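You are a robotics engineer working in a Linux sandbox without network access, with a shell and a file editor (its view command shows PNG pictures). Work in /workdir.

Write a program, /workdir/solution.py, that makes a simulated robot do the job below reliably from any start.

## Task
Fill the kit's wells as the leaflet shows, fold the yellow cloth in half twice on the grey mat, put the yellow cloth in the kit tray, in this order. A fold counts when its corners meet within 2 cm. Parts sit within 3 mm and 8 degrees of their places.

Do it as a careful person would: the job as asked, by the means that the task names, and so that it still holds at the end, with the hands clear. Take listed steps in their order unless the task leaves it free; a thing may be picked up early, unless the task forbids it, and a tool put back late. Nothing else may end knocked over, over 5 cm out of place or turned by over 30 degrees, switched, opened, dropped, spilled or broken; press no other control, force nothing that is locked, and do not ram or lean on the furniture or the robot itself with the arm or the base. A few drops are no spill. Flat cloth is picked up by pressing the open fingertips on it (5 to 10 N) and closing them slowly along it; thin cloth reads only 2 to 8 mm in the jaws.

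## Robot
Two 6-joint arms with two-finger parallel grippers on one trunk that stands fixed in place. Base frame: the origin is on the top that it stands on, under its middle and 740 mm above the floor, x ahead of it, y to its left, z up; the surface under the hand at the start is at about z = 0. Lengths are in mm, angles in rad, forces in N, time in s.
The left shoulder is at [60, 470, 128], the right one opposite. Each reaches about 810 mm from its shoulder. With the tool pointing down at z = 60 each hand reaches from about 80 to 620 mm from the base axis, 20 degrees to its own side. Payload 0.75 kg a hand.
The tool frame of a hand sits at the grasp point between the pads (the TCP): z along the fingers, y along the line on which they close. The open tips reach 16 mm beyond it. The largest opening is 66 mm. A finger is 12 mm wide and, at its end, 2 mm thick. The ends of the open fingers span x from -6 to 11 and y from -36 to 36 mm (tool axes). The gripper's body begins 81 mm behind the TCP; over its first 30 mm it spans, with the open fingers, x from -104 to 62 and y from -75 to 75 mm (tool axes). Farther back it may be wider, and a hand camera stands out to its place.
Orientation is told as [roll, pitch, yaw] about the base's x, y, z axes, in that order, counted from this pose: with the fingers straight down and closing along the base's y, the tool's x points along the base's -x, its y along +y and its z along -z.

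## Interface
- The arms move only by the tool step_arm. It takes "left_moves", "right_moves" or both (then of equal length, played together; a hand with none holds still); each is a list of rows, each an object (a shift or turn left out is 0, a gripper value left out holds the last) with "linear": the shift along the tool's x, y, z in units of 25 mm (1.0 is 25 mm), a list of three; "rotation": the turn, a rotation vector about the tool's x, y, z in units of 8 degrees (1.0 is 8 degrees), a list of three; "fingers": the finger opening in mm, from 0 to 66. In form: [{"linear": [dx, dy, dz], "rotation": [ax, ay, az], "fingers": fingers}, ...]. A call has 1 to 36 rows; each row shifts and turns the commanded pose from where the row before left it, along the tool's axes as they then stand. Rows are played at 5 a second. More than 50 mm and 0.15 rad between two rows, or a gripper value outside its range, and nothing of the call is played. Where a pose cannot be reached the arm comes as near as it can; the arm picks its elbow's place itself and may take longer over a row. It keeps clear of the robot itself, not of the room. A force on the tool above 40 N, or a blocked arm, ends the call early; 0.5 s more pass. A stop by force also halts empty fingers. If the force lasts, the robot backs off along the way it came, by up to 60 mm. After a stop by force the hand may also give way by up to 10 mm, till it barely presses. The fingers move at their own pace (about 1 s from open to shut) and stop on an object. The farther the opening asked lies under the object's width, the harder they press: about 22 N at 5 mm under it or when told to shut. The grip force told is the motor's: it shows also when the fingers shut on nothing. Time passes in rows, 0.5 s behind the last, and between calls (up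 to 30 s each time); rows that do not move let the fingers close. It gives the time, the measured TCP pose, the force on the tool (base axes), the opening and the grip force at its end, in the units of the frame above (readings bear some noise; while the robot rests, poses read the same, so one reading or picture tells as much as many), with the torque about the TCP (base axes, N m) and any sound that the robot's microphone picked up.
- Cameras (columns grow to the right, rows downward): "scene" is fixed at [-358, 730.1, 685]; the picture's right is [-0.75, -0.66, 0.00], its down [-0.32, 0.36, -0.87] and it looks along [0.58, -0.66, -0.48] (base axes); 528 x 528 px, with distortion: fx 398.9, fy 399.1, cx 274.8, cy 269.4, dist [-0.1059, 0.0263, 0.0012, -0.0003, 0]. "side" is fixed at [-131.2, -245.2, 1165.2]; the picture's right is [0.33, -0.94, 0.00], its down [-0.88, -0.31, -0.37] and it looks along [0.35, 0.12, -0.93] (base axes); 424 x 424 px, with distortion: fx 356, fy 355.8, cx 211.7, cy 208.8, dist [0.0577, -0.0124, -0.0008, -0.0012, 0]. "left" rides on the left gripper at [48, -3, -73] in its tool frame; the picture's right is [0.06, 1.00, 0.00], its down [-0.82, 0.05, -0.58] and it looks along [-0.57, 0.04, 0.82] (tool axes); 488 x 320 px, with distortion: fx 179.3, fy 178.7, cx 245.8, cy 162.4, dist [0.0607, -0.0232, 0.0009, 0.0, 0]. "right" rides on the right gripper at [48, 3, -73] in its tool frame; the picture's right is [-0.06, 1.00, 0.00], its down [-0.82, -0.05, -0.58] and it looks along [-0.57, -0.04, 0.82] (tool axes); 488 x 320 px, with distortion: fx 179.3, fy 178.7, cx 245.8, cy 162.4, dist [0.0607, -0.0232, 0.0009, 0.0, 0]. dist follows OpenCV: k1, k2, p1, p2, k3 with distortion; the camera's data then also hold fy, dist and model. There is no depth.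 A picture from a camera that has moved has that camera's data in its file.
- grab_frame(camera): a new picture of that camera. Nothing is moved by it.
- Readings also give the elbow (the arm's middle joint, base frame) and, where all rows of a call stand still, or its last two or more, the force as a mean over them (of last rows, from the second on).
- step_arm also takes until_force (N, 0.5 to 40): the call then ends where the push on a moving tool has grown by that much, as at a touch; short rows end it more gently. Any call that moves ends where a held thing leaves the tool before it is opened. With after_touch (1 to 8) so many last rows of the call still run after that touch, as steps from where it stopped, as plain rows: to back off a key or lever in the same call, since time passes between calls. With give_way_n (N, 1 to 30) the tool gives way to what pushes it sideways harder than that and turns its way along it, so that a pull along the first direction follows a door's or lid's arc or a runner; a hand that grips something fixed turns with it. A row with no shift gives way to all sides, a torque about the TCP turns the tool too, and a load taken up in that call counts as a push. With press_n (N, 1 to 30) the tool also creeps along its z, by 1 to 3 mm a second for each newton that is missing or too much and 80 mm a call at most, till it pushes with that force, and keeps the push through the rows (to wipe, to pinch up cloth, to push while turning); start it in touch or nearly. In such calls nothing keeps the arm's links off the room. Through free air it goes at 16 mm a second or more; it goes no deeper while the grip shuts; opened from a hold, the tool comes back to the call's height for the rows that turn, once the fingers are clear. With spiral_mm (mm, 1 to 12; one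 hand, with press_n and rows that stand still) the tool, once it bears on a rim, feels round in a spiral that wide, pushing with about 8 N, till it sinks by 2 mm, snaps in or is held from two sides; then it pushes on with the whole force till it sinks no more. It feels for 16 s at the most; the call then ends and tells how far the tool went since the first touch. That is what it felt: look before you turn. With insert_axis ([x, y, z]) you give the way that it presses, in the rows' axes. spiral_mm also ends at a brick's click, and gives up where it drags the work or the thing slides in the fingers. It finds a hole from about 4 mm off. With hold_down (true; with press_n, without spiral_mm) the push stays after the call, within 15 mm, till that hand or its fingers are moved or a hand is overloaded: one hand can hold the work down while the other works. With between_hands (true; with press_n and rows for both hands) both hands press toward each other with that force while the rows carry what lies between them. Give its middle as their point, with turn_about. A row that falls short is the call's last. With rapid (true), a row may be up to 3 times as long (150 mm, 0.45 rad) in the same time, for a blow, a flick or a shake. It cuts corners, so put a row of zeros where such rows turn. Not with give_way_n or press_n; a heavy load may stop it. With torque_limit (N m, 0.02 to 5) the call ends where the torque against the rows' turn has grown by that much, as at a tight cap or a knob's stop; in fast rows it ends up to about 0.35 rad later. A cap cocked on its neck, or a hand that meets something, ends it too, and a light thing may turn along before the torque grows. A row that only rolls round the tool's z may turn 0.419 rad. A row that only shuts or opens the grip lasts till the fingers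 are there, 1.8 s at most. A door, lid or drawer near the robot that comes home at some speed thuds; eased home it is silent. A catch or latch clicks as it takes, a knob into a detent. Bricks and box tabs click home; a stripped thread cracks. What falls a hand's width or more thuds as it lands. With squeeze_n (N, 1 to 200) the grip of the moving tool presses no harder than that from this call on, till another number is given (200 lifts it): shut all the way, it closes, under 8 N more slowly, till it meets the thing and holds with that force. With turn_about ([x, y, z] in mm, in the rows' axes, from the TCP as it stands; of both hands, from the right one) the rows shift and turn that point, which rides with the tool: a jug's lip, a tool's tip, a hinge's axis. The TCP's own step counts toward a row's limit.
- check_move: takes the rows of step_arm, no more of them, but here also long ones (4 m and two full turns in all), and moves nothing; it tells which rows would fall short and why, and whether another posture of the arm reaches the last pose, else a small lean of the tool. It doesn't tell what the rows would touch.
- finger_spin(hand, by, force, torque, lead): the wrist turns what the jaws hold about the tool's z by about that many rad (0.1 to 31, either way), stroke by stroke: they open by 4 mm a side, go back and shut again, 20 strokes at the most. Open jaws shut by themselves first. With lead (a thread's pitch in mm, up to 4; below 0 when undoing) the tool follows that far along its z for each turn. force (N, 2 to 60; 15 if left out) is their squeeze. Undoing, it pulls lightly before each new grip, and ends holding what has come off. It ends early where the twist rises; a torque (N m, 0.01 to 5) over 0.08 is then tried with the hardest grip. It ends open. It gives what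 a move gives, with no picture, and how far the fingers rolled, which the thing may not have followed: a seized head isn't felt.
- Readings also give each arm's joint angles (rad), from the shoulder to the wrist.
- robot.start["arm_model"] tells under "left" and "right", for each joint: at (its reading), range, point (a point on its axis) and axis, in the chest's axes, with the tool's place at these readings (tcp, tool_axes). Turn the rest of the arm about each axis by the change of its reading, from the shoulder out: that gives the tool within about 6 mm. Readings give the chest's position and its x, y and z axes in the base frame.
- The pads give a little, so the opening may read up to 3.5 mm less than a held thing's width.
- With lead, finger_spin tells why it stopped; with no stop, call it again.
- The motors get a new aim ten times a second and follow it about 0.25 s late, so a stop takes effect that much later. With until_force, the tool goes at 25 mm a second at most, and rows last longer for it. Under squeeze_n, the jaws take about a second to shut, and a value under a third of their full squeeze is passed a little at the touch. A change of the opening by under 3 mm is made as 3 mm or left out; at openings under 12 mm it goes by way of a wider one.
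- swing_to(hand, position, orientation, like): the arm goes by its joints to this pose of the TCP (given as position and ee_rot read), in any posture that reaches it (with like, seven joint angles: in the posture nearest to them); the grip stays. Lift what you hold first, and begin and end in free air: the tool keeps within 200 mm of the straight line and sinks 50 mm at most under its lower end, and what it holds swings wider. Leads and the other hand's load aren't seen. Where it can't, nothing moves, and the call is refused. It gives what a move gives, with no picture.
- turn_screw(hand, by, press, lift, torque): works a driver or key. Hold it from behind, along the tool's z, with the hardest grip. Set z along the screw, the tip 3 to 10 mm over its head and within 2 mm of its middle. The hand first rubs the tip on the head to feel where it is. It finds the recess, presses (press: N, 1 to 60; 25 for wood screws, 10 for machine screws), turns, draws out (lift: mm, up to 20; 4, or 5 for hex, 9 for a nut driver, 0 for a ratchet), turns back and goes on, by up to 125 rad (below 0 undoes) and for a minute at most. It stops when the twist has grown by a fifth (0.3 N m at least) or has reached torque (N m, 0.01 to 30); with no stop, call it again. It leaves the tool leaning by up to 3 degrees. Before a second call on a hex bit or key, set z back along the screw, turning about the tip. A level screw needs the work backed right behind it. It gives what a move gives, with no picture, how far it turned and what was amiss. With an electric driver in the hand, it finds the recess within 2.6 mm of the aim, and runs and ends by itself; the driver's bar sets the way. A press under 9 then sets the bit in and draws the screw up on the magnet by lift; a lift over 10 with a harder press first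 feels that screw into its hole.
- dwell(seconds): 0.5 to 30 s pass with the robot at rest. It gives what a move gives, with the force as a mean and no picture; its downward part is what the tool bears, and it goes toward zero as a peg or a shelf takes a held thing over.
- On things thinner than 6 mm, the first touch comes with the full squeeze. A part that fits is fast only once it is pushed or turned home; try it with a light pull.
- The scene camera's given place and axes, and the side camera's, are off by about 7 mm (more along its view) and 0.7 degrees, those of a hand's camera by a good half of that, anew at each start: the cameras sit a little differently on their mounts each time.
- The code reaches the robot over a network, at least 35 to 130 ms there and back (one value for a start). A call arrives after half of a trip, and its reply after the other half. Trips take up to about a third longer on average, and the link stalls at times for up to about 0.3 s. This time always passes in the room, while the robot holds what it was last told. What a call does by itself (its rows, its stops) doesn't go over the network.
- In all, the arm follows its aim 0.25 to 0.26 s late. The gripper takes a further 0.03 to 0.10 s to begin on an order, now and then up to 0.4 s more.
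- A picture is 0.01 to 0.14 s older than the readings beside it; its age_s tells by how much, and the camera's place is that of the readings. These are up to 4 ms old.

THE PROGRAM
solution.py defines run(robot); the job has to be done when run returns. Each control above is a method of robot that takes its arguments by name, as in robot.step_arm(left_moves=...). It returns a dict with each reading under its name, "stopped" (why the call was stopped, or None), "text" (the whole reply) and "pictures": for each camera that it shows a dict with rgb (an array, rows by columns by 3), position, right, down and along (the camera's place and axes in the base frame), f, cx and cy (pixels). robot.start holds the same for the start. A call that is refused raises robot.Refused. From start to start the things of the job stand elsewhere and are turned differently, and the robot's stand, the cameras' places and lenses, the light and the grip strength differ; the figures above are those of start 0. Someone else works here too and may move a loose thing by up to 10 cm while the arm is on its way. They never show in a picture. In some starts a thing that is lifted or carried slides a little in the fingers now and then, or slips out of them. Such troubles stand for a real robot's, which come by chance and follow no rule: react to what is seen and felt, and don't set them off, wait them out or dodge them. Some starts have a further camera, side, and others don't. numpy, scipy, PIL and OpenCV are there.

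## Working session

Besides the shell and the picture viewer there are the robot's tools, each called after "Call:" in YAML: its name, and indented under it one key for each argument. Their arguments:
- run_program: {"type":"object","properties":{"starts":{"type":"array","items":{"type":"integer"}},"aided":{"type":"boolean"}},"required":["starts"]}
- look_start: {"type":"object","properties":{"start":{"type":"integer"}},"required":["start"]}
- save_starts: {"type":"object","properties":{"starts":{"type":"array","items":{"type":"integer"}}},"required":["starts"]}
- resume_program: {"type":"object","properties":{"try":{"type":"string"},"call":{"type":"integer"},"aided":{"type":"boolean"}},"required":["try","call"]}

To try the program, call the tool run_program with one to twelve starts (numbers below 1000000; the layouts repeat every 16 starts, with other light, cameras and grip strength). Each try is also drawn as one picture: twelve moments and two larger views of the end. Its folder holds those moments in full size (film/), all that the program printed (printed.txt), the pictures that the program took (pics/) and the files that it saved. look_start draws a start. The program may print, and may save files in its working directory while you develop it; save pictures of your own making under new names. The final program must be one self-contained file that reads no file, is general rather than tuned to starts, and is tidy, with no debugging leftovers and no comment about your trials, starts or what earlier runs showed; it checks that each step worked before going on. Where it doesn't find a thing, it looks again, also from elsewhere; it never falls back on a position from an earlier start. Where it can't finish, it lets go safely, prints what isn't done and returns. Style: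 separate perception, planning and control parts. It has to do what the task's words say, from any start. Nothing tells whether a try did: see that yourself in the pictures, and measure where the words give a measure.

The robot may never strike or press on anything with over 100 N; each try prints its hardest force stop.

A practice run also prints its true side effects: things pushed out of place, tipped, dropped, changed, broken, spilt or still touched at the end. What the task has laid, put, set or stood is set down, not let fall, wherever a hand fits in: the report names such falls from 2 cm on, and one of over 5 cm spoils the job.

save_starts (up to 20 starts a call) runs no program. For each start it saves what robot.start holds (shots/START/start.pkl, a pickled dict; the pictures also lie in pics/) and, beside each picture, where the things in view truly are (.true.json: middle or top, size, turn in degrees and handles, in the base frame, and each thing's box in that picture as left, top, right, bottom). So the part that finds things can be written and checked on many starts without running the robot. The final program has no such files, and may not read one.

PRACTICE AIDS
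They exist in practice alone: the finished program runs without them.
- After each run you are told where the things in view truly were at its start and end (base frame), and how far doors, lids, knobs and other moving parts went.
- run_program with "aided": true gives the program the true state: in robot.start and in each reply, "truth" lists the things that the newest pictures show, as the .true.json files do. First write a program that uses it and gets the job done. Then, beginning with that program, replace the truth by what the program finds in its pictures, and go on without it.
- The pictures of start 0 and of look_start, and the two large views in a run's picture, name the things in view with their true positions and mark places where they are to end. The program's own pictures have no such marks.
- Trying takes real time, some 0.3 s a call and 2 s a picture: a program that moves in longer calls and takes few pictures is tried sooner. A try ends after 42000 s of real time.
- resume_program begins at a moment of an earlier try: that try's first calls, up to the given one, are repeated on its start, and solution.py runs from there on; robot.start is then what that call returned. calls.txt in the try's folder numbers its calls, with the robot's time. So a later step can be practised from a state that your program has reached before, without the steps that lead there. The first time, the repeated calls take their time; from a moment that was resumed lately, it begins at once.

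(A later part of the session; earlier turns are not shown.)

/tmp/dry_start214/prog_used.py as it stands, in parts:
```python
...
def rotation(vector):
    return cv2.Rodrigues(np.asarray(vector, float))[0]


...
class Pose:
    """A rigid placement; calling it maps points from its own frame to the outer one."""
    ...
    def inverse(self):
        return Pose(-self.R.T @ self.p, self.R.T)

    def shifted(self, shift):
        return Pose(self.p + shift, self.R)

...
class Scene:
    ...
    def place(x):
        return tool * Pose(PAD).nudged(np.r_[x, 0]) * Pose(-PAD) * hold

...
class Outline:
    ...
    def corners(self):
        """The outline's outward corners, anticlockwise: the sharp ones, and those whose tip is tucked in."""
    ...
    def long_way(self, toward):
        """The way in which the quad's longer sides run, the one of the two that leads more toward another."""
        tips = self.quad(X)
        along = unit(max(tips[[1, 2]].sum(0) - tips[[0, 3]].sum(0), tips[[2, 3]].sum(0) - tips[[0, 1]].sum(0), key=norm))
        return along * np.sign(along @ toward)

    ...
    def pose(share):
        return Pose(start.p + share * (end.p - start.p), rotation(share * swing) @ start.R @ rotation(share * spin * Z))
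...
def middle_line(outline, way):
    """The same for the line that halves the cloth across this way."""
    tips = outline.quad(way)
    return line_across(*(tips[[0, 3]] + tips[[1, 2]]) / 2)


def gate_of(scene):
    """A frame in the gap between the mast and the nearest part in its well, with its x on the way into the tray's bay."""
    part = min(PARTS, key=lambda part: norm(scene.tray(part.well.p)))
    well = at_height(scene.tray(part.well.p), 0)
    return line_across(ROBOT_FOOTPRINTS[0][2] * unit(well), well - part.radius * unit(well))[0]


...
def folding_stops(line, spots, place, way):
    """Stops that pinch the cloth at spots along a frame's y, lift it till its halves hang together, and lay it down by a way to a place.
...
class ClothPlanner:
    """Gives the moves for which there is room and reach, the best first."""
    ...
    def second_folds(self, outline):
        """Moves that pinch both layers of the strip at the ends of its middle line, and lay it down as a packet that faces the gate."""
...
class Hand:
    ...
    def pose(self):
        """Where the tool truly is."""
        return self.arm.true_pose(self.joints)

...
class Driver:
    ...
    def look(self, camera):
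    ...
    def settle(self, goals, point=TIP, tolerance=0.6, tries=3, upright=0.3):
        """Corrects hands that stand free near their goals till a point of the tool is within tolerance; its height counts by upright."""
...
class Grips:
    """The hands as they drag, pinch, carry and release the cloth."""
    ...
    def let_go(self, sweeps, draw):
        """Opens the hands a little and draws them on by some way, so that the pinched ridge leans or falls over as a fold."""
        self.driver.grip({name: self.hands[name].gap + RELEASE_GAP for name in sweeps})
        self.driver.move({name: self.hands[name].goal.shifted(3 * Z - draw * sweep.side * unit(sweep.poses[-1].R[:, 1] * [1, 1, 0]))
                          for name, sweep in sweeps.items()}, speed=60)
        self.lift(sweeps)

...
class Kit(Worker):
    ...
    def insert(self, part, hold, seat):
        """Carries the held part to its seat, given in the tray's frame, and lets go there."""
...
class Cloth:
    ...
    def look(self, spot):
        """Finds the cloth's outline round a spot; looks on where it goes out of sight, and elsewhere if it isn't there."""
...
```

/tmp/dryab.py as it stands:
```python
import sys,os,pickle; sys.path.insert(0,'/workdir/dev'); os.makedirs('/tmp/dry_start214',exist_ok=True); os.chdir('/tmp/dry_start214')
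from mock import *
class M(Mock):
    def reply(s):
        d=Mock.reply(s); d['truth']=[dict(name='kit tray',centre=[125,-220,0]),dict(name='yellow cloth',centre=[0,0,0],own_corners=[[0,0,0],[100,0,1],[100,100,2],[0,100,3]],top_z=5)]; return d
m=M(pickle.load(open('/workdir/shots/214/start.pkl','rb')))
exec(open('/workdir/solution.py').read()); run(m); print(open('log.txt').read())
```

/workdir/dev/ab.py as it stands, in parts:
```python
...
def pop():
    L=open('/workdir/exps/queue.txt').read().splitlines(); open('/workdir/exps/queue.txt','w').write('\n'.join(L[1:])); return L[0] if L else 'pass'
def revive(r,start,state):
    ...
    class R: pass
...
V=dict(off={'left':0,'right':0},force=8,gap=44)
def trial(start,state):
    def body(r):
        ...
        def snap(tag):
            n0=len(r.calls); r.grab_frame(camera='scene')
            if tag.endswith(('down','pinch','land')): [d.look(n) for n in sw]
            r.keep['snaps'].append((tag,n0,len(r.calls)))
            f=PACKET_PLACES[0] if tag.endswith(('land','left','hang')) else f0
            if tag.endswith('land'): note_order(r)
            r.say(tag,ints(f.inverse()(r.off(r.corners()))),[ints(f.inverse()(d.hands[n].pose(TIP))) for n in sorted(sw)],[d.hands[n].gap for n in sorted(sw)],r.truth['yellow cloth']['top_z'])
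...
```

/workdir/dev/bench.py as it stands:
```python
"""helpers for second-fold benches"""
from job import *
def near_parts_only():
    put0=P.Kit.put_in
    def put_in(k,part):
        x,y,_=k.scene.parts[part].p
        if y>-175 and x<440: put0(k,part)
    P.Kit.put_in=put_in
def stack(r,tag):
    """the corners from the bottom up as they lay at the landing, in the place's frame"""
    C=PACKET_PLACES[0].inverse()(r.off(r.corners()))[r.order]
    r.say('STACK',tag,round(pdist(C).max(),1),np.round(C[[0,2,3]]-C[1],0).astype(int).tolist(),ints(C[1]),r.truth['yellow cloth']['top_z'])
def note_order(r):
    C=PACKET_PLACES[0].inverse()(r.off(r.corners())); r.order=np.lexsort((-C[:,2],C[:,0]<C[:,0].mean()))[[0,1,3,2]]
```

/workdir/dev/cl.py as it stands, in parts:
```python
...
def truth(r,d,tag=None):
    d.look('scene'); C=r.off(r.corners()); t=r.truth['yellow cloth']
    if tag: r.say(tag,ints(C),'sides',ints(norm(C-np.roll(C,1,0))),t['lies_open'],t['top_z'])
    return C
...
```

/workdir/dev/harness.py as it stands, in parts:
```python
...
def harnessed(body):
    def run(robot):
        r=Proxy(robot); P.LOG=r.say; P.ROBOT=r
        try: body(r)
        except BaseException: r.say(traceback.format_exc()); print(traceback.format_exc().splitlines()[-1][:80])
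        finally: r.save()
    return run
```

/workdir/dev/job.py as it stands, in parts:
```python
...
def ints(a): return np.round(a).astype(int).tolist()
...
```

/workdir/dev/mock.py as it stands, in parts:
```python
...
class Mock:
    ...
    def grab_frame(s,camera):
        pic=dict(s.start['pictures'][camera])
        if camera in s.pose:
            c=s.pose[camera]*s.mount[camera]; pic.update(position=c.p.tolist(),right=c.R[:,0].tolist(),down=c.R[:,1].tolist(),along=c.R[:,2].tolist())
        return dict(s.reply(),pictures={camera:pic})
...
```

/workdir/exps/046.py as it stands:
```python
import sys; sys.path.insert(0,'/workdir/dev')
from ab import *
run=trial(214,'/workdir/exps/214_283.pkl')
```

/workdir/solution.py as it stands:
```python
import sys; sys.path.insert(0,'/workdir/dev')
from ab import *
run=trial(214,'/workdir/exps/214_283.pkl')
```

View /tmp/s.png

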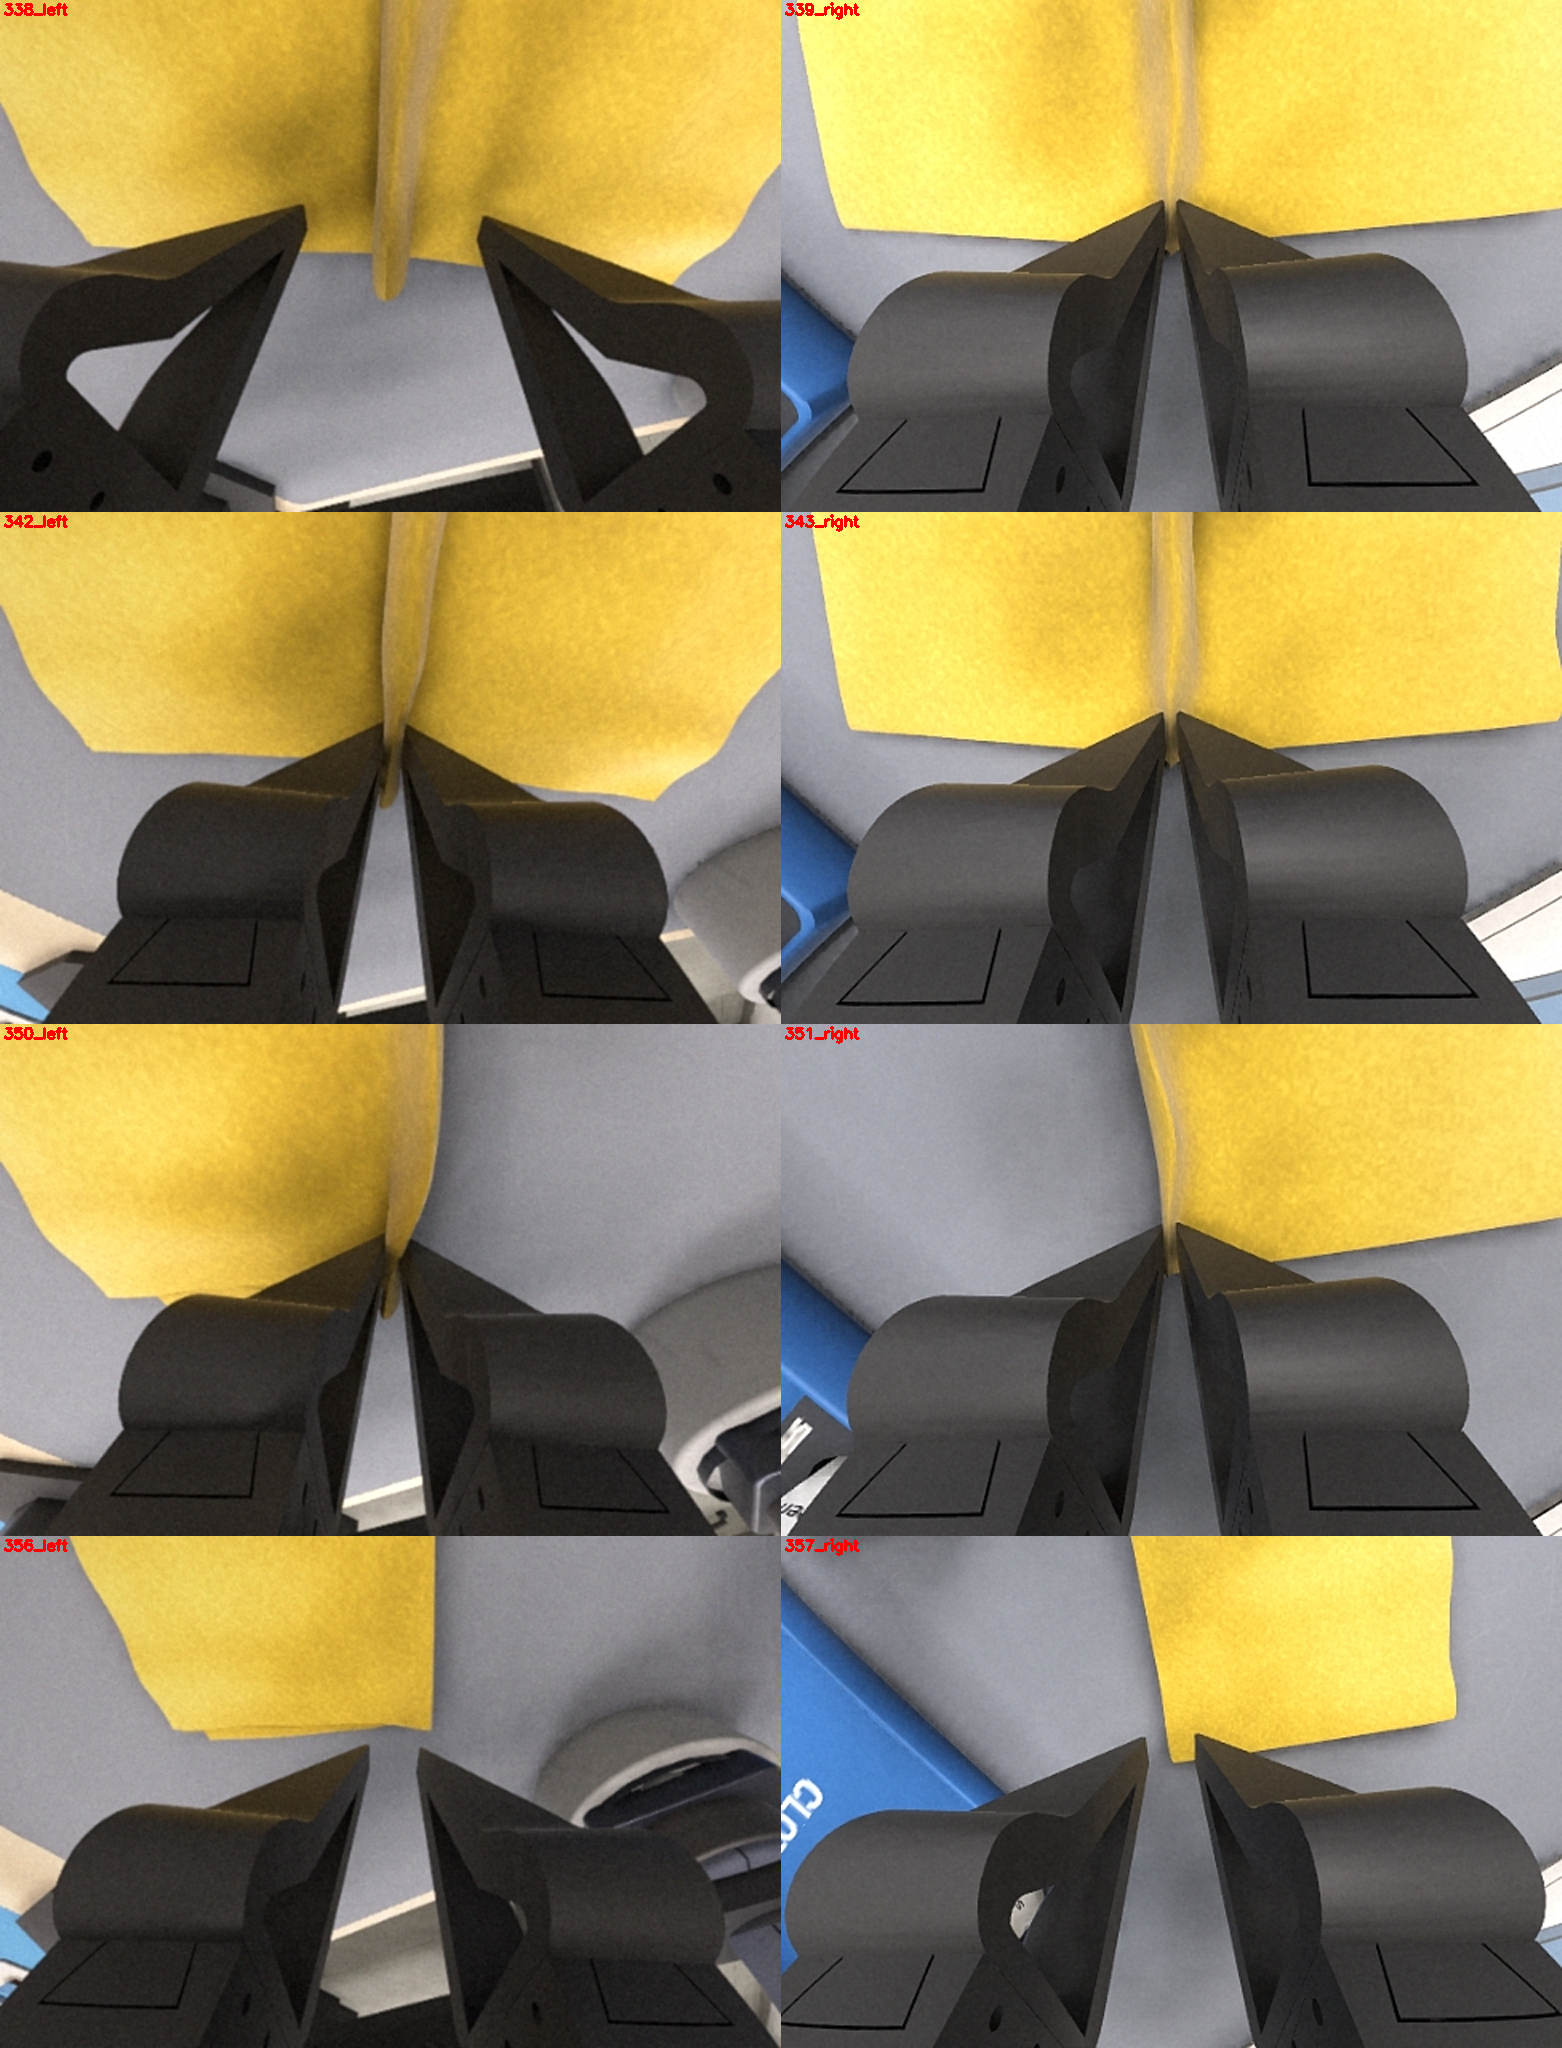

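```bash
cd /workdir; cat > /tmp/reg.py <<'E'
import re,glob,sys,ast,numpy as np
rows=[]
for f in sorted(sum((glob.glob(f'/workdir/runs/{r}_start*/log.txt') for r in ['040','041','042','043','044']),[])):
    pin=None; rp=None; tch=None
    for l in open(f):
        t=re.search(r'touch r \[(.*)\]',l)
        if t: tch=t[1]
        m=re.search(r'RESULT (second fold) pairs (\[.*?\]) C (\[\[.*?\]\]) ([\d.]+) \| seen \d+ (\[.*\]) ([\d.]+) ([\d.]+)',l)
        p=re.search(r'second fold pinch (\[\[.*?\]\]) (\[\[.*?\]\]) (\[.*?\]) ([\d.]+)',l)
        if p: pin=[np.array(ast.literal_eval(p[i])) for i in (1,2,3,4)]; t0=tch
        if m and pin is not None:
            C=np.array(ast.literal_eval(m[3])); P=pin[0]
            bot=np.flatnonzero(P[:,0]>0)
            if len(bot)==2:
                t1,b1=bot[np.argsort(C[bot,2],kind='stable')]
                if f.split('/')[-2][:3] not in ('043','044'):
                  rows.append((C[t1,0]-C[b1,0],f.split('/')[-2],max(ast.literal_eval(m[2])),C[t1,1]-C[b1,1],pin[2].tolist(),pin[1].tolist(),float(pin[3]),P[t1,0],P[b1,0],sorted(P[P[:,0]<0,0].tolist()),t0,m[4]))
            pin=None
for r in sorted(rows,key=lambda r:r[0]):
    if r[2]<30: print(*r)
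E
python3 /tmp/reg.py; tail -38 runs/047_start214/calls.txt | tr '\n' ';'
```

```text
2 040_start158 22 -1 [4.3, 3.6] [[-2, -57, 10], [2, 58, 16]] 39.0 97 94 [-111, -102]  1.2 -0.3  2.5 23.0
2 042_start186 7 3 [6.0, 4.8] [[2, -57, 14], [2, 58, 16]] 34.0 118 118 [-115, -113]  1.6 -1.6  1.2 13.0
3 042_start175 10 1 [6.2, 4.8] [[2, -55, 16], [1, 57, 18]] 36.0 112 113 [-120, -116]  1.6 -0.4  2.2 13.0
4 042_start184 7 0 [4.7, 4.2] [[0, -56, 16], [-1, 57, 24]] 38.0 115 115 [-118, -118]  0.8 -0.   1.9 14.0
5 040_start159 11 2 [5.1, 4.4] [[-2, -59, 11], [1, 57, 20]] 35.0 109 110 [-119, -117]  1.7 -0.3  2.7 13.0
5 041_start168 10 -2 [5.7, 5.4] [[2, -57, 13], [0, 59, 20]] 34.0 120 119 [-116, -112] -2.4 -2.3  4.2 13.0
6 040_start154 8 0 [5.2, 4.6] [[-2, -59, 8], [1, 59, 20]] 34.0 111 112 [-119, -115]  2.  -0.1  3.  19.0
6 040_start160 14 -5 [4.8, 2.9] [[0, -59, 7], [1, 58, 17]] 35.0 114 111 [-121, -116]  1.  -1.1  2.6 16.0
6 041_start163 24 9 [4.7, 3.1] [[0, -58, 13], [2, 57, 21]] 41.0 113 113 [-111, -105] 0.9 0.3 2.5 29.0
7 040_start156 21 1 [4.3, 3.1] [[-1, -61, 7], [2, 59, 17]] 35.0 113 115 [-120, -116]  1.9 -0.5  1.4 21.0
7 041_start164 17 2 [4.3, 4.6] [[1, -55, 15], [3, 57, 18]] 36.0 115 113 [-112, -110] 1.3 1.3 1.2 26.0
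7 041_start166 10 -3 [4.6, 4.8] [[-1, -58, 11], [0, 56, 22]] 37.0 113 112 [-117, -108] -0.4 -0.4  2.  23.0
8 040_start151 16 -2 [4.4, 5.2] [[-2, -59, 8], [1, 55, 23]] 35.0 112 110 [-118, -113]  1.2 -1.1  2.1 20.0
8 042_start179 29 -2 [10.5, 4.7] [[-1, -58, 11], [1, 61, 20]] 37.0 115 117 [-111, -105] -0.1 -0.8  4.7 19.0
8 042_start182 21 -2 [4.8, 4.4] [[-2, -60, 11], [3, 54, 15]] 35.0 108 111 [-122, -120] 0.4 0.7 1.2 19.0
9 040_start161 16 -1 [4.8, 4.0] [[-1, -57, 11], [-2, 57, 22]] 40.0 111 115 [-114, -109]  3.5 -2.4  7.7 27.0
9 041_start167 12 0 [5.9, 6.2] [[3, -55, 16], [2, 58, 16]] 36.0 114 116 [-119, -118] 0.6 0.4 1.7 19.0
10 040_start155 15 0 [4.8, 3.0] [[1, -55, 14], [2, 58, 16]] 39.0 114 116 [-118, -118]  1.3 -0.2  2.6 16.0
10 040_start155 16 -1 [4.8, 5.2] [[1, -55, 10], [1, 58, 18]] 37.0 114 117 [-116, -116]  2.6 -0.4  2.  21.0
10 041_start174 16 1 [4.2, 2.9] [[2, -57, 14], [2, 56, 23]] 38.0 114 115 [-117, -110]  1.9 -1.2  3.9 20.0
10 041_start174 15 -2 [6.0, 3.1] [[0, -59, 12], [2, 55, 17]] 35.0 112 114 [-119, -116] 1.4 0.4 1.8 17.0
10 042_start177 20 -3 [4.8, 3.7] [[-1, -58, 12], [1, 57, 14]] 36.0 111 111 [-121, -121] 3.  0.4 2.  20.0
11 040_start160 13 -2 [4.8, 2.9] [[2, -58, 14], [0, 58, 23]] 43.0 111 112 [-110, -107]  2.  -0.6  5.3 17.0
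11 041_start165 16 -3 [4.2, 3.1] [[2, -54, 15], [1, 56, 23]] 37.0 117 119 [-115, -114]  2.5 -0.6  4.1 20.0
11 041_start168 14 3 [6.2, 4.9] [[1, -57, 15], [1, 58, 15]] 37.0 116 118 [-116, -116] -0.1 -0.9  1.9 18.0
11 041_start170 16 -2 [4.2, 3.1] [[-2, -58, 12], [2, 58, 15]] 40.0 113 113 [-118, -112]  1.  -0.2  1.6 20.0
12 040_start157 16 -2 [3.9, 4.5] [[2, -57, 13], [1, 58, 17]] 37.0 115 116 [-116, -109]  1.1 -1.   2.5 18.0
12 040_start162 14 1 [4.9, 3.2] [[2, -57, 10], [1, 58, 16]] 36.0 113 116 [-117, -114] -0.3 -0.9  1.3 17.0
12 042_start176 19 1 [4.5, 3.0] [[-2, -59, 11], [0, 58, 19]] 34.0 107 112 [-120, -119] 1.5 0.9 2.4 19.0
12 042_start181 16 3 [4.1, 3.2] [[2, -54, 15], [0, 58, 23]] 41.0 109 113 [-117, -116]  2.3 -1.1  4.9 17.0
13 040_start159 17 -1 [4.4, 3.0] [[-2, -58, 8], [0, 58, 22]] 35.0 104 109 [-120, -120]  1.4 -0.1  2.5 18.0
13 042_start179 13 2 [5.5, 3.1] [[-1, -57, 15], [-1, 58, 25]] 38.0 107 114 [-119, -115]  3.5 -1.5  6.9 16.0
13 042_start180 24 -5 [4.7, 3.4] [[0, -57, 14], [2, 59, 14]] 36.0 112 114 [-119, -119]  1.6 -1.5  2.3 22.0
14 040_start151 16 -9 [4.8, 5.2] [[3, -57, 13], [1, 57, 22]] 38.0 118 114 [-115, -112]  2.  -2.5  4.6 24.0
14 040_start156 20 2 [4.9, 3.1] [[-1, -57, 13], [1, 57, 24]] 39.0 106 114 [-118, -117]  2.8 -0.5  6.  18.0
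14 040_start162 17 -3 [4.8, 3.6] [[0, -57, 14], [0, 55, 19]] 36.0 110 115 [-119, -117]  1.4 -1.8  2.6 21.0
15 041_start167 19 -4 [4.6, 5.1] [[1, -56, 13], [3, 58, 15]] 36.0 105 116 [-120, -116] -0.5 -0.3  2.  19.0
15 041_start170 18 -1 [3.6, 2.9] [[1, -56, 13], [2, 59, 17]] 41.0 113 116 [-115, -112] -1.4 -0.5  3.3 22.0
15 042_start183 16 -2 [5.0, 4.3] [[-3, -58, 11], [1, 59, 17]] 37.0 108 114 [-121, -119]  0.8 -0.4  1.6 18.0
15 042_start185 22 9 [5.3, 3.1] [[-1, -59, 12], [0, 59, 24]] 38.0 108 115 [-117, -117]  2.  -0.1  6.4 23.0
16 041_start173 16 -4 [4.6, 4.0] [[3, -56, 14], [3, 58, 20]] 39.0 119 119 [-115, -110] 1.5 1.8 2.5 17.0
17 040_start158 20 -5 [4.6, 3.6] [[-1, -59, 8], [4, 55, 18]] 33.0 108 112 [-119, -119] 2.5 1.4 2.4 17.0
17 041_start166 25 -5 [4.0, 2.3] [[2, -54, 15], [2, 58, 20]] 41.0 112 113 [-118, -113] 0.7 0.5 1.5 32.0
28 042_start178 29 -6 [4.5, 2.2] [[1, -56, 14], [1, 56, 15]] 36.0 116 131 [-115, -113]  1.2 -2.2  2.1 22.0
282 456.9 s grab_frame;283 457.1 s grab_frame;284 458.3 s dwell;285 459.1 s swing_to;286 460.0 s swing_to;287 460.1 s grab_frame;288 463.1 s step_arm;289 464.4 s step_arm;290 465.2 s step_arm;291 466.6 s step_arm;292 468.1 s step_arm;293 469.1 s step_arm;294 473.5 s step_arm;295 476.2 s step_arm;296 476.3 s grab_frame;297 478.0 s step_arm;298 478.8 s step_arm;299 478.9 s grab_frame;300 479.1 s grab_frame;301 479.2 s grab_frame;302 488.1 s step_arm;303 488.2 s grab_frame;304 488.3 s grab_frame;305 488.5 s grab_frame;306 492.3 s step_arm;307 492.4 s grab_frame;308 496.9 s step_arm;309 498.0 s step_arm;310 498.8 s step_arm;311 498.9 s grab_frame;312 499.1 s grab_frame;313 499.2 s grab_frame;314 501.1 s step_arm;315 502.3 s step_arm;316 504.2 s step_arm;317 504.3 s grab_frame;318 504.4 s grab_frame;319 504.6 s grab_frame;
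```

```bash
cd /workdir; cat >> dev/ab.py <<'E'
def landing(start,state):
    """from the hang on; V['legs'] = where to stop and log"""
    def body(r):
        variant=pop(); exec(variant,globals()); r.say('VARIANT',variant)
        d,scene,o=revive(r,start,state); g=Grips(d,scene); line,half=middle_line(o,o.long_way(gate_of(scene).R[:,0])); place=PACKET_PLACES[0]
        stops=folding_stops(line*Pose(ARCH_DRAW*Y),{"right":half-ARCH_INSETS["right"],"left":ARCH_INSETS["left"]-half},place,P.PACKET_WAY)
        move=next(ClothPlanner(d.arms,scene).second_folds(o)); sw=move.sweeps; r.order=V.get('order',[0,3,2,1])
        for n in sw:
            for k,(shift,tilt) in V.get(n,{}).items():
                p=sw[n].poses[k]; sw[n].poses[k]=(Pose(p(TIP))*Pose([0,0,0],rotation(tilt*DEG*place.R[:,1]))*Pose(-p(TIP))*p).shifted(place.R@np.array(shift,float))
        def log(tag):
            r.grab_frame(camera='scene'); C=place.inverse()(r.off(r.corners()))
            r.say(tag,round(pdist(C).max(),1),'T1-B1',ints(C[0]-C[1]),ints(C),[ints(place.inverse()(d.hands[n].pose(TIP))) for n in sorted(sw)],[d.hands[n].gap for n in sorted(sw)],r.truth['yellow cloth']['top_z'])
        log('hang'); k=3
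        for end in V.get('legs',[])+[len(sw['left'].poses)]:
            d.move({n:s.poses[k:end] for n,s in sw.items()},speed=V.get('speed',105)); log(f'stop{end-4}'); k=end
        d.settle({n:s.poses[-1] for n,s in sw.items()},tolerance=1.5,tries=2,upright=1); log('land')
        for tag,steps in V.get('after',[]):
            base={n:d.hands[n].goal for n in sw}
            d.move({n:[base[n].shifted(place.R@np.array(s[n] if isinstance(s,dict) else s,float)) for s in steps] for n in sw},speed=V.get('speed2',80)); log(tag)
        g.let_go(sw,V.get('draw',14)); log('left'); d.look('left')
    return harnessed(body)
E
cat > exps/048.py <<'E'
import sys; sys.path.insert(0,'/workdir/dev')
from ab import *
run=landing(214,'/workdir/exps/214_283.pkl')
E
cp exps/queue.txt exps/queue_pinch.txt; cp exps/048.py solution.py
printf "V['legs']=[5,6,7,8]; V['after']=[('on',[(25,0,0)]),('back',[(-30,0,0),(-5,0,0)]),('hop',[(-25,0,35),(10,0,0)])]\n" > exps/queue.txt; cp exps/queue.txt /tmp/q; python3 /tmp/dryab.py; cp /tmp/q exps/queue.txt
```

```text
[0 0s] VARIANT V['legs']=[5,6,7,8]; V['after']=[('on',[(25,0,0)]),('back',[(-30,0,0),(-5,0,0)]),('hop',[(-25,0,35),(10,0,0)])]
[5 0s] hang 141.4 T1-B1 [62, -78, -1] [[160, -109, 0], [98, -30, 1], [20, -93, 2], [82, -171, 3]] [[-453, -93, 192], [303, 457, 301]] [66.0, 66.0] 5
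[8 9s] stop1 141.4 T1-B1 [62, -78, -1] [[160, -109, 0], [98, -30, 1], [20, -93, 2], [82, -171, 3]] [[-207, -47, 130], [-174, 61, 143]] [66.0, 66.0] 5
[10 11s] stop2 141.4 T1-B1 [62, -78, -1] [[160, -109, 0], [98, -30, 1], [20, -93, 2], [82, -171, 3]] [[-132, -49, 122], [-135, 56, 129]] [66.0, 66.0] 5
[12 13s] stop3 141.4 T1-B1 [62, -78, -1] [[160, -109, 0], [98, -30, 1], [20, -93, 2], [82, -171, 3]] [[-42, -49, 31], [-49, 56, 31]] [66.0, 66.0] 5
[14 14s] stop4 141.4 T1-B1 [62, -78, -1] [[160, -109, 0], [98, -30, 1], [20, -93, 2], [82, -171, 3]] [[-24, -50, 17], [-33, 56, 25]] [66.0, 66.0] 5
[16 15s] stop5 141.4 T1-B1 [62, -78, -1] [[160, -109, 0], [98, -30, 1], [20, -93, 2], [82, -171, 3]] [[6, -50, 15], [-3, 56, 22]] [66.0, 66.0] 5
[19 18s] land 141.4 T1-B1 [62, -78, -1] [[160, -109, 0], [98, -30, 1], [20, -93, 2], [82, -171, 3]] [[7, -53, 13], [-1, 54, 17]] [66.0, 66.0] 5
[21 19s] on 141.4 T1-B1 [62, -78, -1] [[160, -109, 0], [98, -30, 1], [20, -93, 2], [82, -171, 3]] [[32, -53, 13], [24, 54, 17]] [66.0, 66.0] 5
[23 21s] back 141.4 T1-B1 [62, -78, -1] [[160, -109, 0], [98, -30, 1], [20, -93, 2], [82, -171, 3]] [[27, -53, 13], [19, 54, 17]] [66.0, 66.0] 5
[25 22s] hop 141.4 T1-B1 [62, -78, -1] [[160, -109, 0], [98, -30, 1], [20, -93, 2], [82, -171, 3]] [[37, -53, 13], [29, 54, 16]] [66.0, 66.0] 5
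[29 26s] left 141.4 T1-B1 [62, -78, -1] [[160, -109, 0], [98, -30, 1], [20, -93, 2], [82, -171, 3]] [[51, -54, 94], [40, 54, 94]] [79.0, 79.0] 5
[30 26s] real 1
```

Call:
resume_program:
  try: "047_start214"
  call: 307
  aided: true

```text
start 214: the program ran to its end; ended at 518 s after 29 calls; force stops 0; side effects: none; picture: runs/048_start214/film.png
truly, at the start (base frame, mm): swab tube middle [247.0, -26.0, 42.0], turned 55.0 degrees; air blower middle [333.0, -232.0, 49.0], turned -8.0 degrees; dust brush middle [361.0, -5.0, 35.0], turned 151.0 degrees; spray bottle middle [268.0, -422.0, 51.0], turned -173.0 degrees; putty jar middle [376.0, -393.0, 23.0], turned -88.0 degrees; yellow cloth middle [208.0, 52.0, 21.0], its own corners [[151.0, 126.0, 6.0], [201.0, 50.0, 1.0], [159.0, 36.0, 39.0], [279.0, 141.0, 1.0]], 26% lying open; grey mat top [272.0, -70.0, 0.0], turned -90.0 degrees; kit tray top [93.0, -220.0, 4.0], turned -90.0 degrees; scrap tray middle [237.0, 685.0, 12.0], turned -90.0 degrees; leaflet middle [436.0, 860.0, 133.0], turned -90.0 degrees; parts board middle [107.0, 700.0, 7.0], turned -90.0 degrees; kit tray middle [125.0, -220.0, 15.0], turned -90.0 degrees
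truly, at the end (base frame, mm): swab tube middle [226.0, -278.0, 46.0], turned 40.0 degrees; dust brush middle [225.0, -319.0, 39.0], turned 120.0 degrees; spray bottle middle [227.0, -122.0, 55.0], turned -128.0 degrees; putty jar middle [226.0, -173.0, 27.0], turned -42.0 degrees; yellow cloth middle [185.0, 81.0, 4.0], its own corners [[153.0, 172.0, 1.0], [165.0, 178.0, 4.0], [168.0, 180.0, 5.0], [168.0, 178.0, 7.0]], 28% lying open; grey mat top [272.0, -70.0, 0.0], turned -90.0 degrees; kit tray top [93.0, -220.0, 4.0], turned -90.0 degrees; kit tray middle [125.0, -220.0, 15.0], turned -90.0 degrees; leaflet middle [526.0, -70.0, 133.0], turned -90.0 degrees
```

```bash
cd /workdir; cat runs/$(ls -t runs | head -1)/log.txt
```

```text
[0 492s] VARIANT V['legs']=[5,6,7,8]; V['after']=[('on',[(25,0,0)]),('back',[(-30,0,0),(-5,0,0)]),('hop',[(-25,0,35),(10,0,0)])]
[5 495s] hang 22.4 T1-B1 [19, -4, 1] [[-232, -72, 31], [-250, -67, 30], [-252, -66, 26], [-253, -67, 35]] [[-229, -51, 153], [-188, 53, 152]] [4.5, 3.1] 170.0
[7 499s] stop1 23.7 T1-B1 [21, -1, -2] [[-214, -65, 5], [-235, -64, 7], [-237, -62, 2], [-237, -63, 9]] [[-209, -47, 128], [-169, 56, 126]] [4.5, 3.1] 145.0
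[9 501s] stop2 31.1 T1-B1 [23, -3, -5] [[-158, -82, 1], [-181, -79, 6], [-189, -77, 1], [-187, -79, 4]] [[-134, -53, 116], [-133, 60, 115]] [4.3, 3.1] 137.0
[11 503s] stop3 24.0 T1-B1 [12, -6, -3] [[-146, -88, 1], [-158, -82, 4], [-169, -80, 4], [-165, -81, 5]] [[-49, -54, 25], [-48, 59, 19]] [4.3, 3.1] 47.0
[13 505s] stop4 20.6 T1-B1 [11, -4, -3] [[-133, -90, 1], [-144, -86, 4], [-152, -84, 5], [-149, -85, 6]] [[-32, -51, 12], [-32, 60, 10]] [4.5, 3.4] 35.0
[15 506s] stop5 20.6 T1-B1 [12, -5, -3] [[-102, -94, 1], [-113, -89, 4], [-121, -87, 5], [-117, -88, 7]] [[-2, -51, 11], [-2, 59, 9]] [4.5, 3.4] 34.0
[18 508s] land 20.1 T1-B1 [11, -4, -3] [[-100, -94, 1], [-111, -90, 4], [-119, -87, 5], [-115, -88, 7]] [[0, -53, 10], [0, 60, 9]] [4.5, 3.4] 33.0
[20 510s] on 20.1 T1-B1 [12, -4, -3] [[-77, -94, 1], [-89, -90, 4], [-95, -87, 5], [-93, -87, 7]] [[24, -55, 10], [25, 58, 9]] [4.5, 3.4] 33.0
[22 511s] back 21.3 T1-B1 [12, -6, -3] [[-82, -93, 1], [-94, -87, 4], [-102, -86, 4], [-99, -86, 6]] [[19, -57, 10], [23, 57, 7]] [4.3, 3.1] 33.0
[24 514s] hop 19.9 T1-B1 [13, -5, -3] [[-73, -94, 1], [-86, -89, 4], [-92, -87, 4], [-90, -86, 6]] [[28, -56, 10], [31, 57, 9]] [4.5, 3.4] 33.0
[28 518s] left 17.5 T1-B1 [12, -6, -3] [[-69, -96, 1], [-82, -90, 4], [-85, -89, 5], [-83, -88, 7]] [[46, -60, 76], [48, 58, 78]] [17.6, 16.3] 18.0
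[29 518s] real 191
```

```bash
cd /workdir; ls runs/048_start214/pics | grep png | tr '\n' ' '; python3 - <<'E'
import cv2,glob,numpy as np
fs=sorted(glob.glob('/workdir/runs/048_start214/pics/*scene.png'))[1:7]
ims=[]
for f in fs:
    im=cv2.imread(f); y=(im[...,2].astype(int)+im[...,1])/2-im[...,0]>90; r,c=np.argwhere(y).mean(0).astype(int)
    ims.append(cv2.resize(im[r-55:r+55,c-55:c+55],None,fx=5,fy=5,interpolation=cv2.INTER_CUBIC))
cv2.imwrite('/tmp/s.png',np.vstack([np.hstack(ims[:3]),np.hstack(ims[3:])]))
E
```

```text
348_scene.png 352_scene.png 353_scene.png 355_scene.png 357_scene.png 359_scene.png 361_scene.png 363_scene.png 366_scene.png 368_scene.png 370_scene.png 372_scene.png 376_scene.png 377_left.png 
```

View /tmp/s.png

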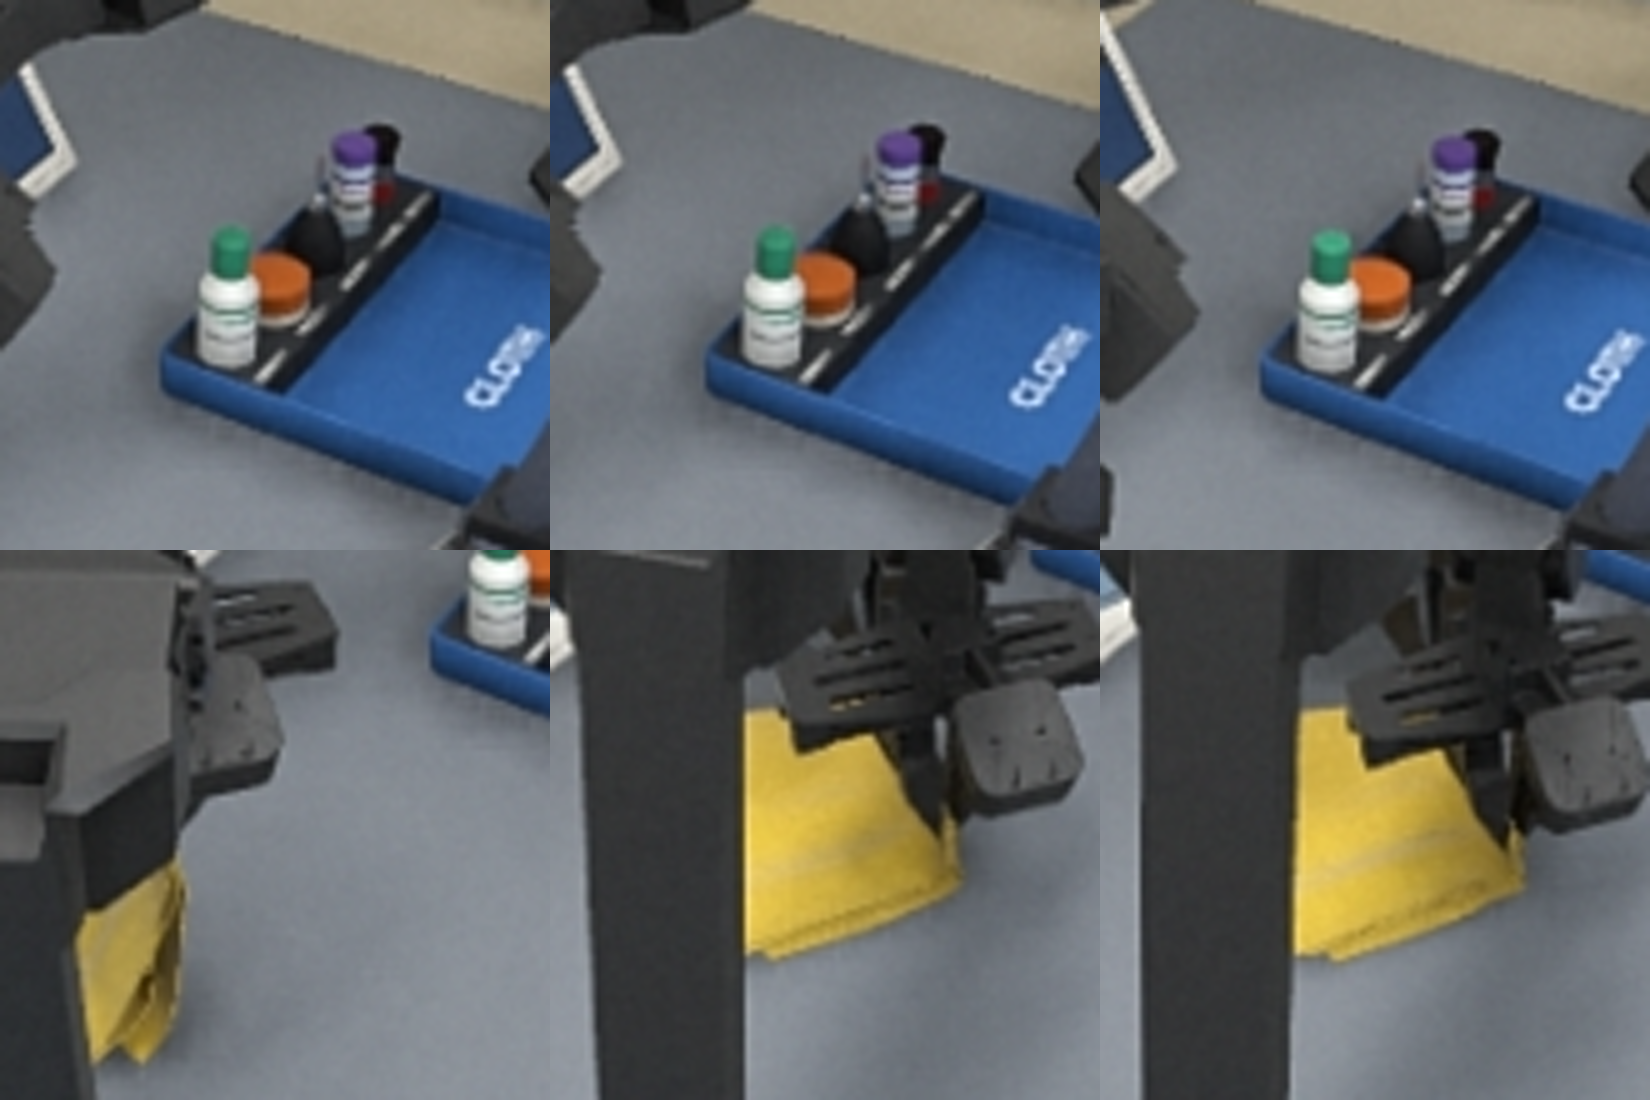

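```bash
cd /workdir; sed -i "s/            if tag.endswith(('down','pinch','land')): \[d.look(n) for n in sw\]/            if tag.endswith(('down','pinch')): d.look('left')/" dev/ab.py; cp exps/046.py solution.py; cat > exps/queue.txt <<'E'
P.ARCH_HEIGHTS['right']=31
P.ARCH_INSETS['left']=29
P.ARCH_HEIGHTS['left']=18
V['gap']=57
P.ARCH_INSETS['right']=25
V['off']['left']=-6
E
```

```text
(no output)
```

Call:
resume_program:
  try: "045_start214"
  call: 283
  aided: true

```text
start 214: the program ran to its end; ended at 503 s after 33 calls; force stops 0; side effects: none; picture: runs/049_start214/film.png
truly, at the start (base frame, mm): swab tube middle [247.0, -26.0, 42.0], turned 55.0 degrees; air blower middle [333.0, -232.0, 49.0], turned -8.0 degrees; dust brush middle [361.0, -5.0, 35.0], turned 151.0 degrees; spray bottle middle [268.0, -422.0, 51.0], turned -173.0 degrees; putty jar middle [376.0, -393.0, 23.0], turned -88.0 degrees; yellow cloth middle [208.0, 52.0, 21.0], its own corners [[151.0, 126.0, 6.0], [201.0, 50.0, 1.0], [159.0, 36.0, 39.0], [279.0, 141.0, 1.0]], 26% lying open; grey mat top [272.0, -70.0, 0.0], turned -90.0 degrees; kit tray top [93.0, -220.0, 4.0], turned -90.0 degrees; scrap tray middle [237.0, 685.0, 12.0], turned -90.0 degrees; leaflet middle [436.0, 860.0, 133.0], turned -90.0 degrees; parts board middle [107.0, 700.0, 7.0], turned -90.0 degrees; kit tray middle [125.0, -220.0, 15.0], turned -90.0 degrees
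truly, at the end (base frame, mm): swab tube middle [226.0, -278.0, 46.0], turned 40.0 degrees; air blower middle [226.0, -230.0, 53.0], turned 8.0 degrees; dust brush middle [225.0, -319.0, 39.0], turned 120.0 degrees; spray bottle middle [227.0, -122.0, 55.0], turned -128.0 degrees; putty jar middle [226.0, -173.0, 27.0], turned -42.0 degrees; yellow cloth middle [204.0, 106.0, 4.0], its own corners [[171.0, 194.0, 1.0], [179.0, 201.0, 4.0], [184.0, 205.0, 5.0], [183.0, 202.0, 7.0]], 27% lying open; grey mat top [272.0, -70.0, 0.0], turned -90.0 degrees; kit tray top [93.0, -220.0, 4.0], turned -90.0 degrees; kit tray middle [125.0, -220.0, 15.0], turned -90.0 degrees; leaflet middle [526.0, -70.0, 133.0], turned -90.0 degrees
```

Call:
resume_program:
  try: "045_start214"
  call: 283
  aided: true

```text
start 214: the program ran to its end; ended at 482 s after 16 calls; force stops 0; side effects: kit cloth is still touched; picture: runs/050_start214/film.png
truly, at the start (base frame, mm): swab tube middle [247.0, -26.0, 42.0], turned 55.0 degrees; air blower middle [333.0, -232.0, 49.0], turned -8.0 degrees; dust brush middle [361.0, -5.0, 35.0], turned 151.0 degrees; spray bottle middle [268.0, -422.0, 51.0], turned -173.0 degrees; putty jar middle [376.0, -393.0, 23.0], turned -88.0 degrees; yellow cloth middle [208.0, 52.0, 21.0], its own corners [[151.0, 126.0, 6.0], [201.0, 50.0, 1.0], [159.0, 36.0, 39.0], [279.0, 141.0, 1.0]], 26% lying open; grey mat top [272.0, -70.0, 0.0], turned -90.0 degrees; kit tray top [93.0, -220.0, 4.0], turned -90.0 degrees; scrap tray middle [237.0, 685.0, 12.0], turned -90.0 degrees; leaflet middle [436.0, 860.0, 133.0], turned -90.0 degrees; parts board middle [107.0, 700.0, 7.0], turned -90.0 degrees; kit tray middle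 [125.0, -220.0, 15.0], turned -90.0 degrees
truly, at the end (base frame, mm): swab tube middle [226.0, -278.0, 46.0], turned 40.0 degrees; air blower middle [226.0, -230.0, 53.0], turned 8.0 degrees; dust brush middle [225.0, -319.0, 39.0], turned 120.0 degrees; spray bottle middle [227.0, -122.0, 55.0], turned -128.0 degrees; putty jar middle [226.0, -173.0, 27.0], turned -42.0 degrees; yellow cloth middle [202.0, 117.0, 2.0], its own corners [[61.0, 40.0, 5.0], [60.0, 39.0, 1.0], [239.0, 276.0, 2.0], [236.0, 277.0, 3.0]], 51% lying open; grey mat top [272.0, -70.0, 0.0], turned -90.0 degrees; kit tray top [93.0, -220.0, 4.0], turned -90.0 degrees; leaflet middle [526.0, -70.0, 133.0], turned -90.0 degrees; kit tray middle [125.0, -220.0, 15.0], turned -90.0 degrees
prog.Hindered: a hand has missed the cloth
```

Call:
resume_program:
  try: "045_start214"
  call: 283
  aided: true

```text
start 214: the program ran to its end; ended at 498 s after 31 calls; force stops 0; side effects: none; picture: runs/051_start214/film.png
truly, at the start (base frame, mm): swab tube middle [247.0, -26.0, 42.0], turned 55.0 degrees; air blower middle [333.0, -232.0, 49.0], turned -8.0 degrees; dust brush middle [361.0, -5.0, 35.0], turned 151.0 degrees; spray bottle middle [268.0, -422.0, 51.0], turned -173.0 degrees; putty jar middle [376.0, -393.0, 23.0], turned -88.0 degrees; yellow cloth middle [208.0, 52.0, 21.0], its own corners [[151.0, 126.0, 6.0], [201.0, 50.0, 1.0], [159.0, 36.0, 39.0], [279.0, 141.0, 1.0]], 26% lying open; grey mat top [272.0, -70.0, 0.0], turned -90.0 degrees; kit tray top [93.0, -220.0, 4.0], turned -90.0 degrees; scrap tray middle [237.0, 685.0, 12.0], turned -90.0 degrees; leaflet middle [436.0, 860.0, 133.0], turned -90.0 degrees; parts board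 middle [107.0, 700.0, 7.0], turned -90.0 degrees; kit tray middle [125.0, -220.0, 15.0], turned -90.0 degrees
truly, at the end (base frame, mm): swab tube middle [226.0, -278.0, 46.0], turned 40.0 degrees; air blower middle [226.0, -230.0, 53.0], turned 8.0 degrees; dust brush middle [225.0, -319.0, 39.0], turned 120.0 degrees; spray bottle middle [227.0, -122.0, 55.0], turned -128.0 degrees; putty jar middle [226.0, -173.0, 27.0], turned -42.0 degrees; yellow cloth middle [203.0, 104.0, 4.0], its own corners [[177.0, 196.0, 1.0], [186.0, 201.0, 5.0], [186.0, 204.0, 7.0], [184.0, 202.0, 8.0]], 27% lying open; grey mat top [272.0, -70.0, 0.0], turned -90.0 degrees; kit tray top [93.0, -220.0, 4.0], turned -90.0 degrees; kit tray middle [125.0, -220.0, 15.0], turned -90.0 degrees; leaflet middle [526.0, -70.0, 133.0], turned -90.0 degrees
```

Call:
resume_program:
  try: "045_start214"
  call: 283
  aided: true

```text
start 214: the program ran to its end; ended at 511 s after 34 calls; force stops 0; side effects: none; picture: runs/052_start214/film.png
truly, at the start (base frame, mm): swab tube middle [247.0, -26.0, 42.0], turned 55.0 degrees; air blower middle [333.0, -232.0, 49.0], turned -8.0 degrees; dust brush middle [361.0, -5.0, 35.0], turned 151.0 degrees; spray bottle middle [268.0, -422.0, 51.0], turned -173.0 degrees; putty jar middle [376.0, -393.0, 23.0], turned -88.0 degrees; yellow cloth middle [208.0, 52.0, 21.0], its own corners [[151.0, 126.0, 6.0], [201.0, 50.0, 1.0], [159.0, 36.0, 39.0], [279.0, 141.0, 1.0]], 26% lying open; grey mat top [272.0, -70.0, 0.0], turned -90.0 degrees; kit tray top [93.0, -220.0, 4.0], turned -90.0 degrees; scrap tray middle [237.0, 685.0, 12.0], turned -90.0 degrees; leaflet middle [436.0, 860.0, 133.0], turned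 -90.0 degrees; parts board middle [107.0, 700.0, 7.0], turned -90.0 degrees; kit tray middle [125.0, -220.0, 15.0], turned -90.0 degrees
truly, at the end (base frame, mm): swab tube middle [226.0, -278.0, 46.0], turned 40.0 degrees; air blower middle [226.0, -230.0, 53.0], turned 8.0 degrees; dust brush middle [225.0, -319.0, 39.0], turned 120.0 degrees; spray bottle middle [227.0, -122.0, 55.0], turned -128.0 degrees; putty jar middle [226.0, -173.0, 27.0], turned -42.0 degrees; yellow cloth middle [197.0, 93.0, 5.0], its own corners [[160.0, 184.0, 1.0], [170.0, 189.0, 8.0], [197.0, 192.0, 3.0], [196.0, 190.0, 5.0]], 28% lying open; grey mat top [272.0, -70.0, 0.0], turned -90.0 degrees; kit tray top [93.0, -220.0, 4.0], turned -90.0 degrees; kit tray middle [125.0, -220.0, 15.0], turned -90.0 degrees; leaflet middle [526.0, -70.0, 133.0], turned -90.0 degrees
```

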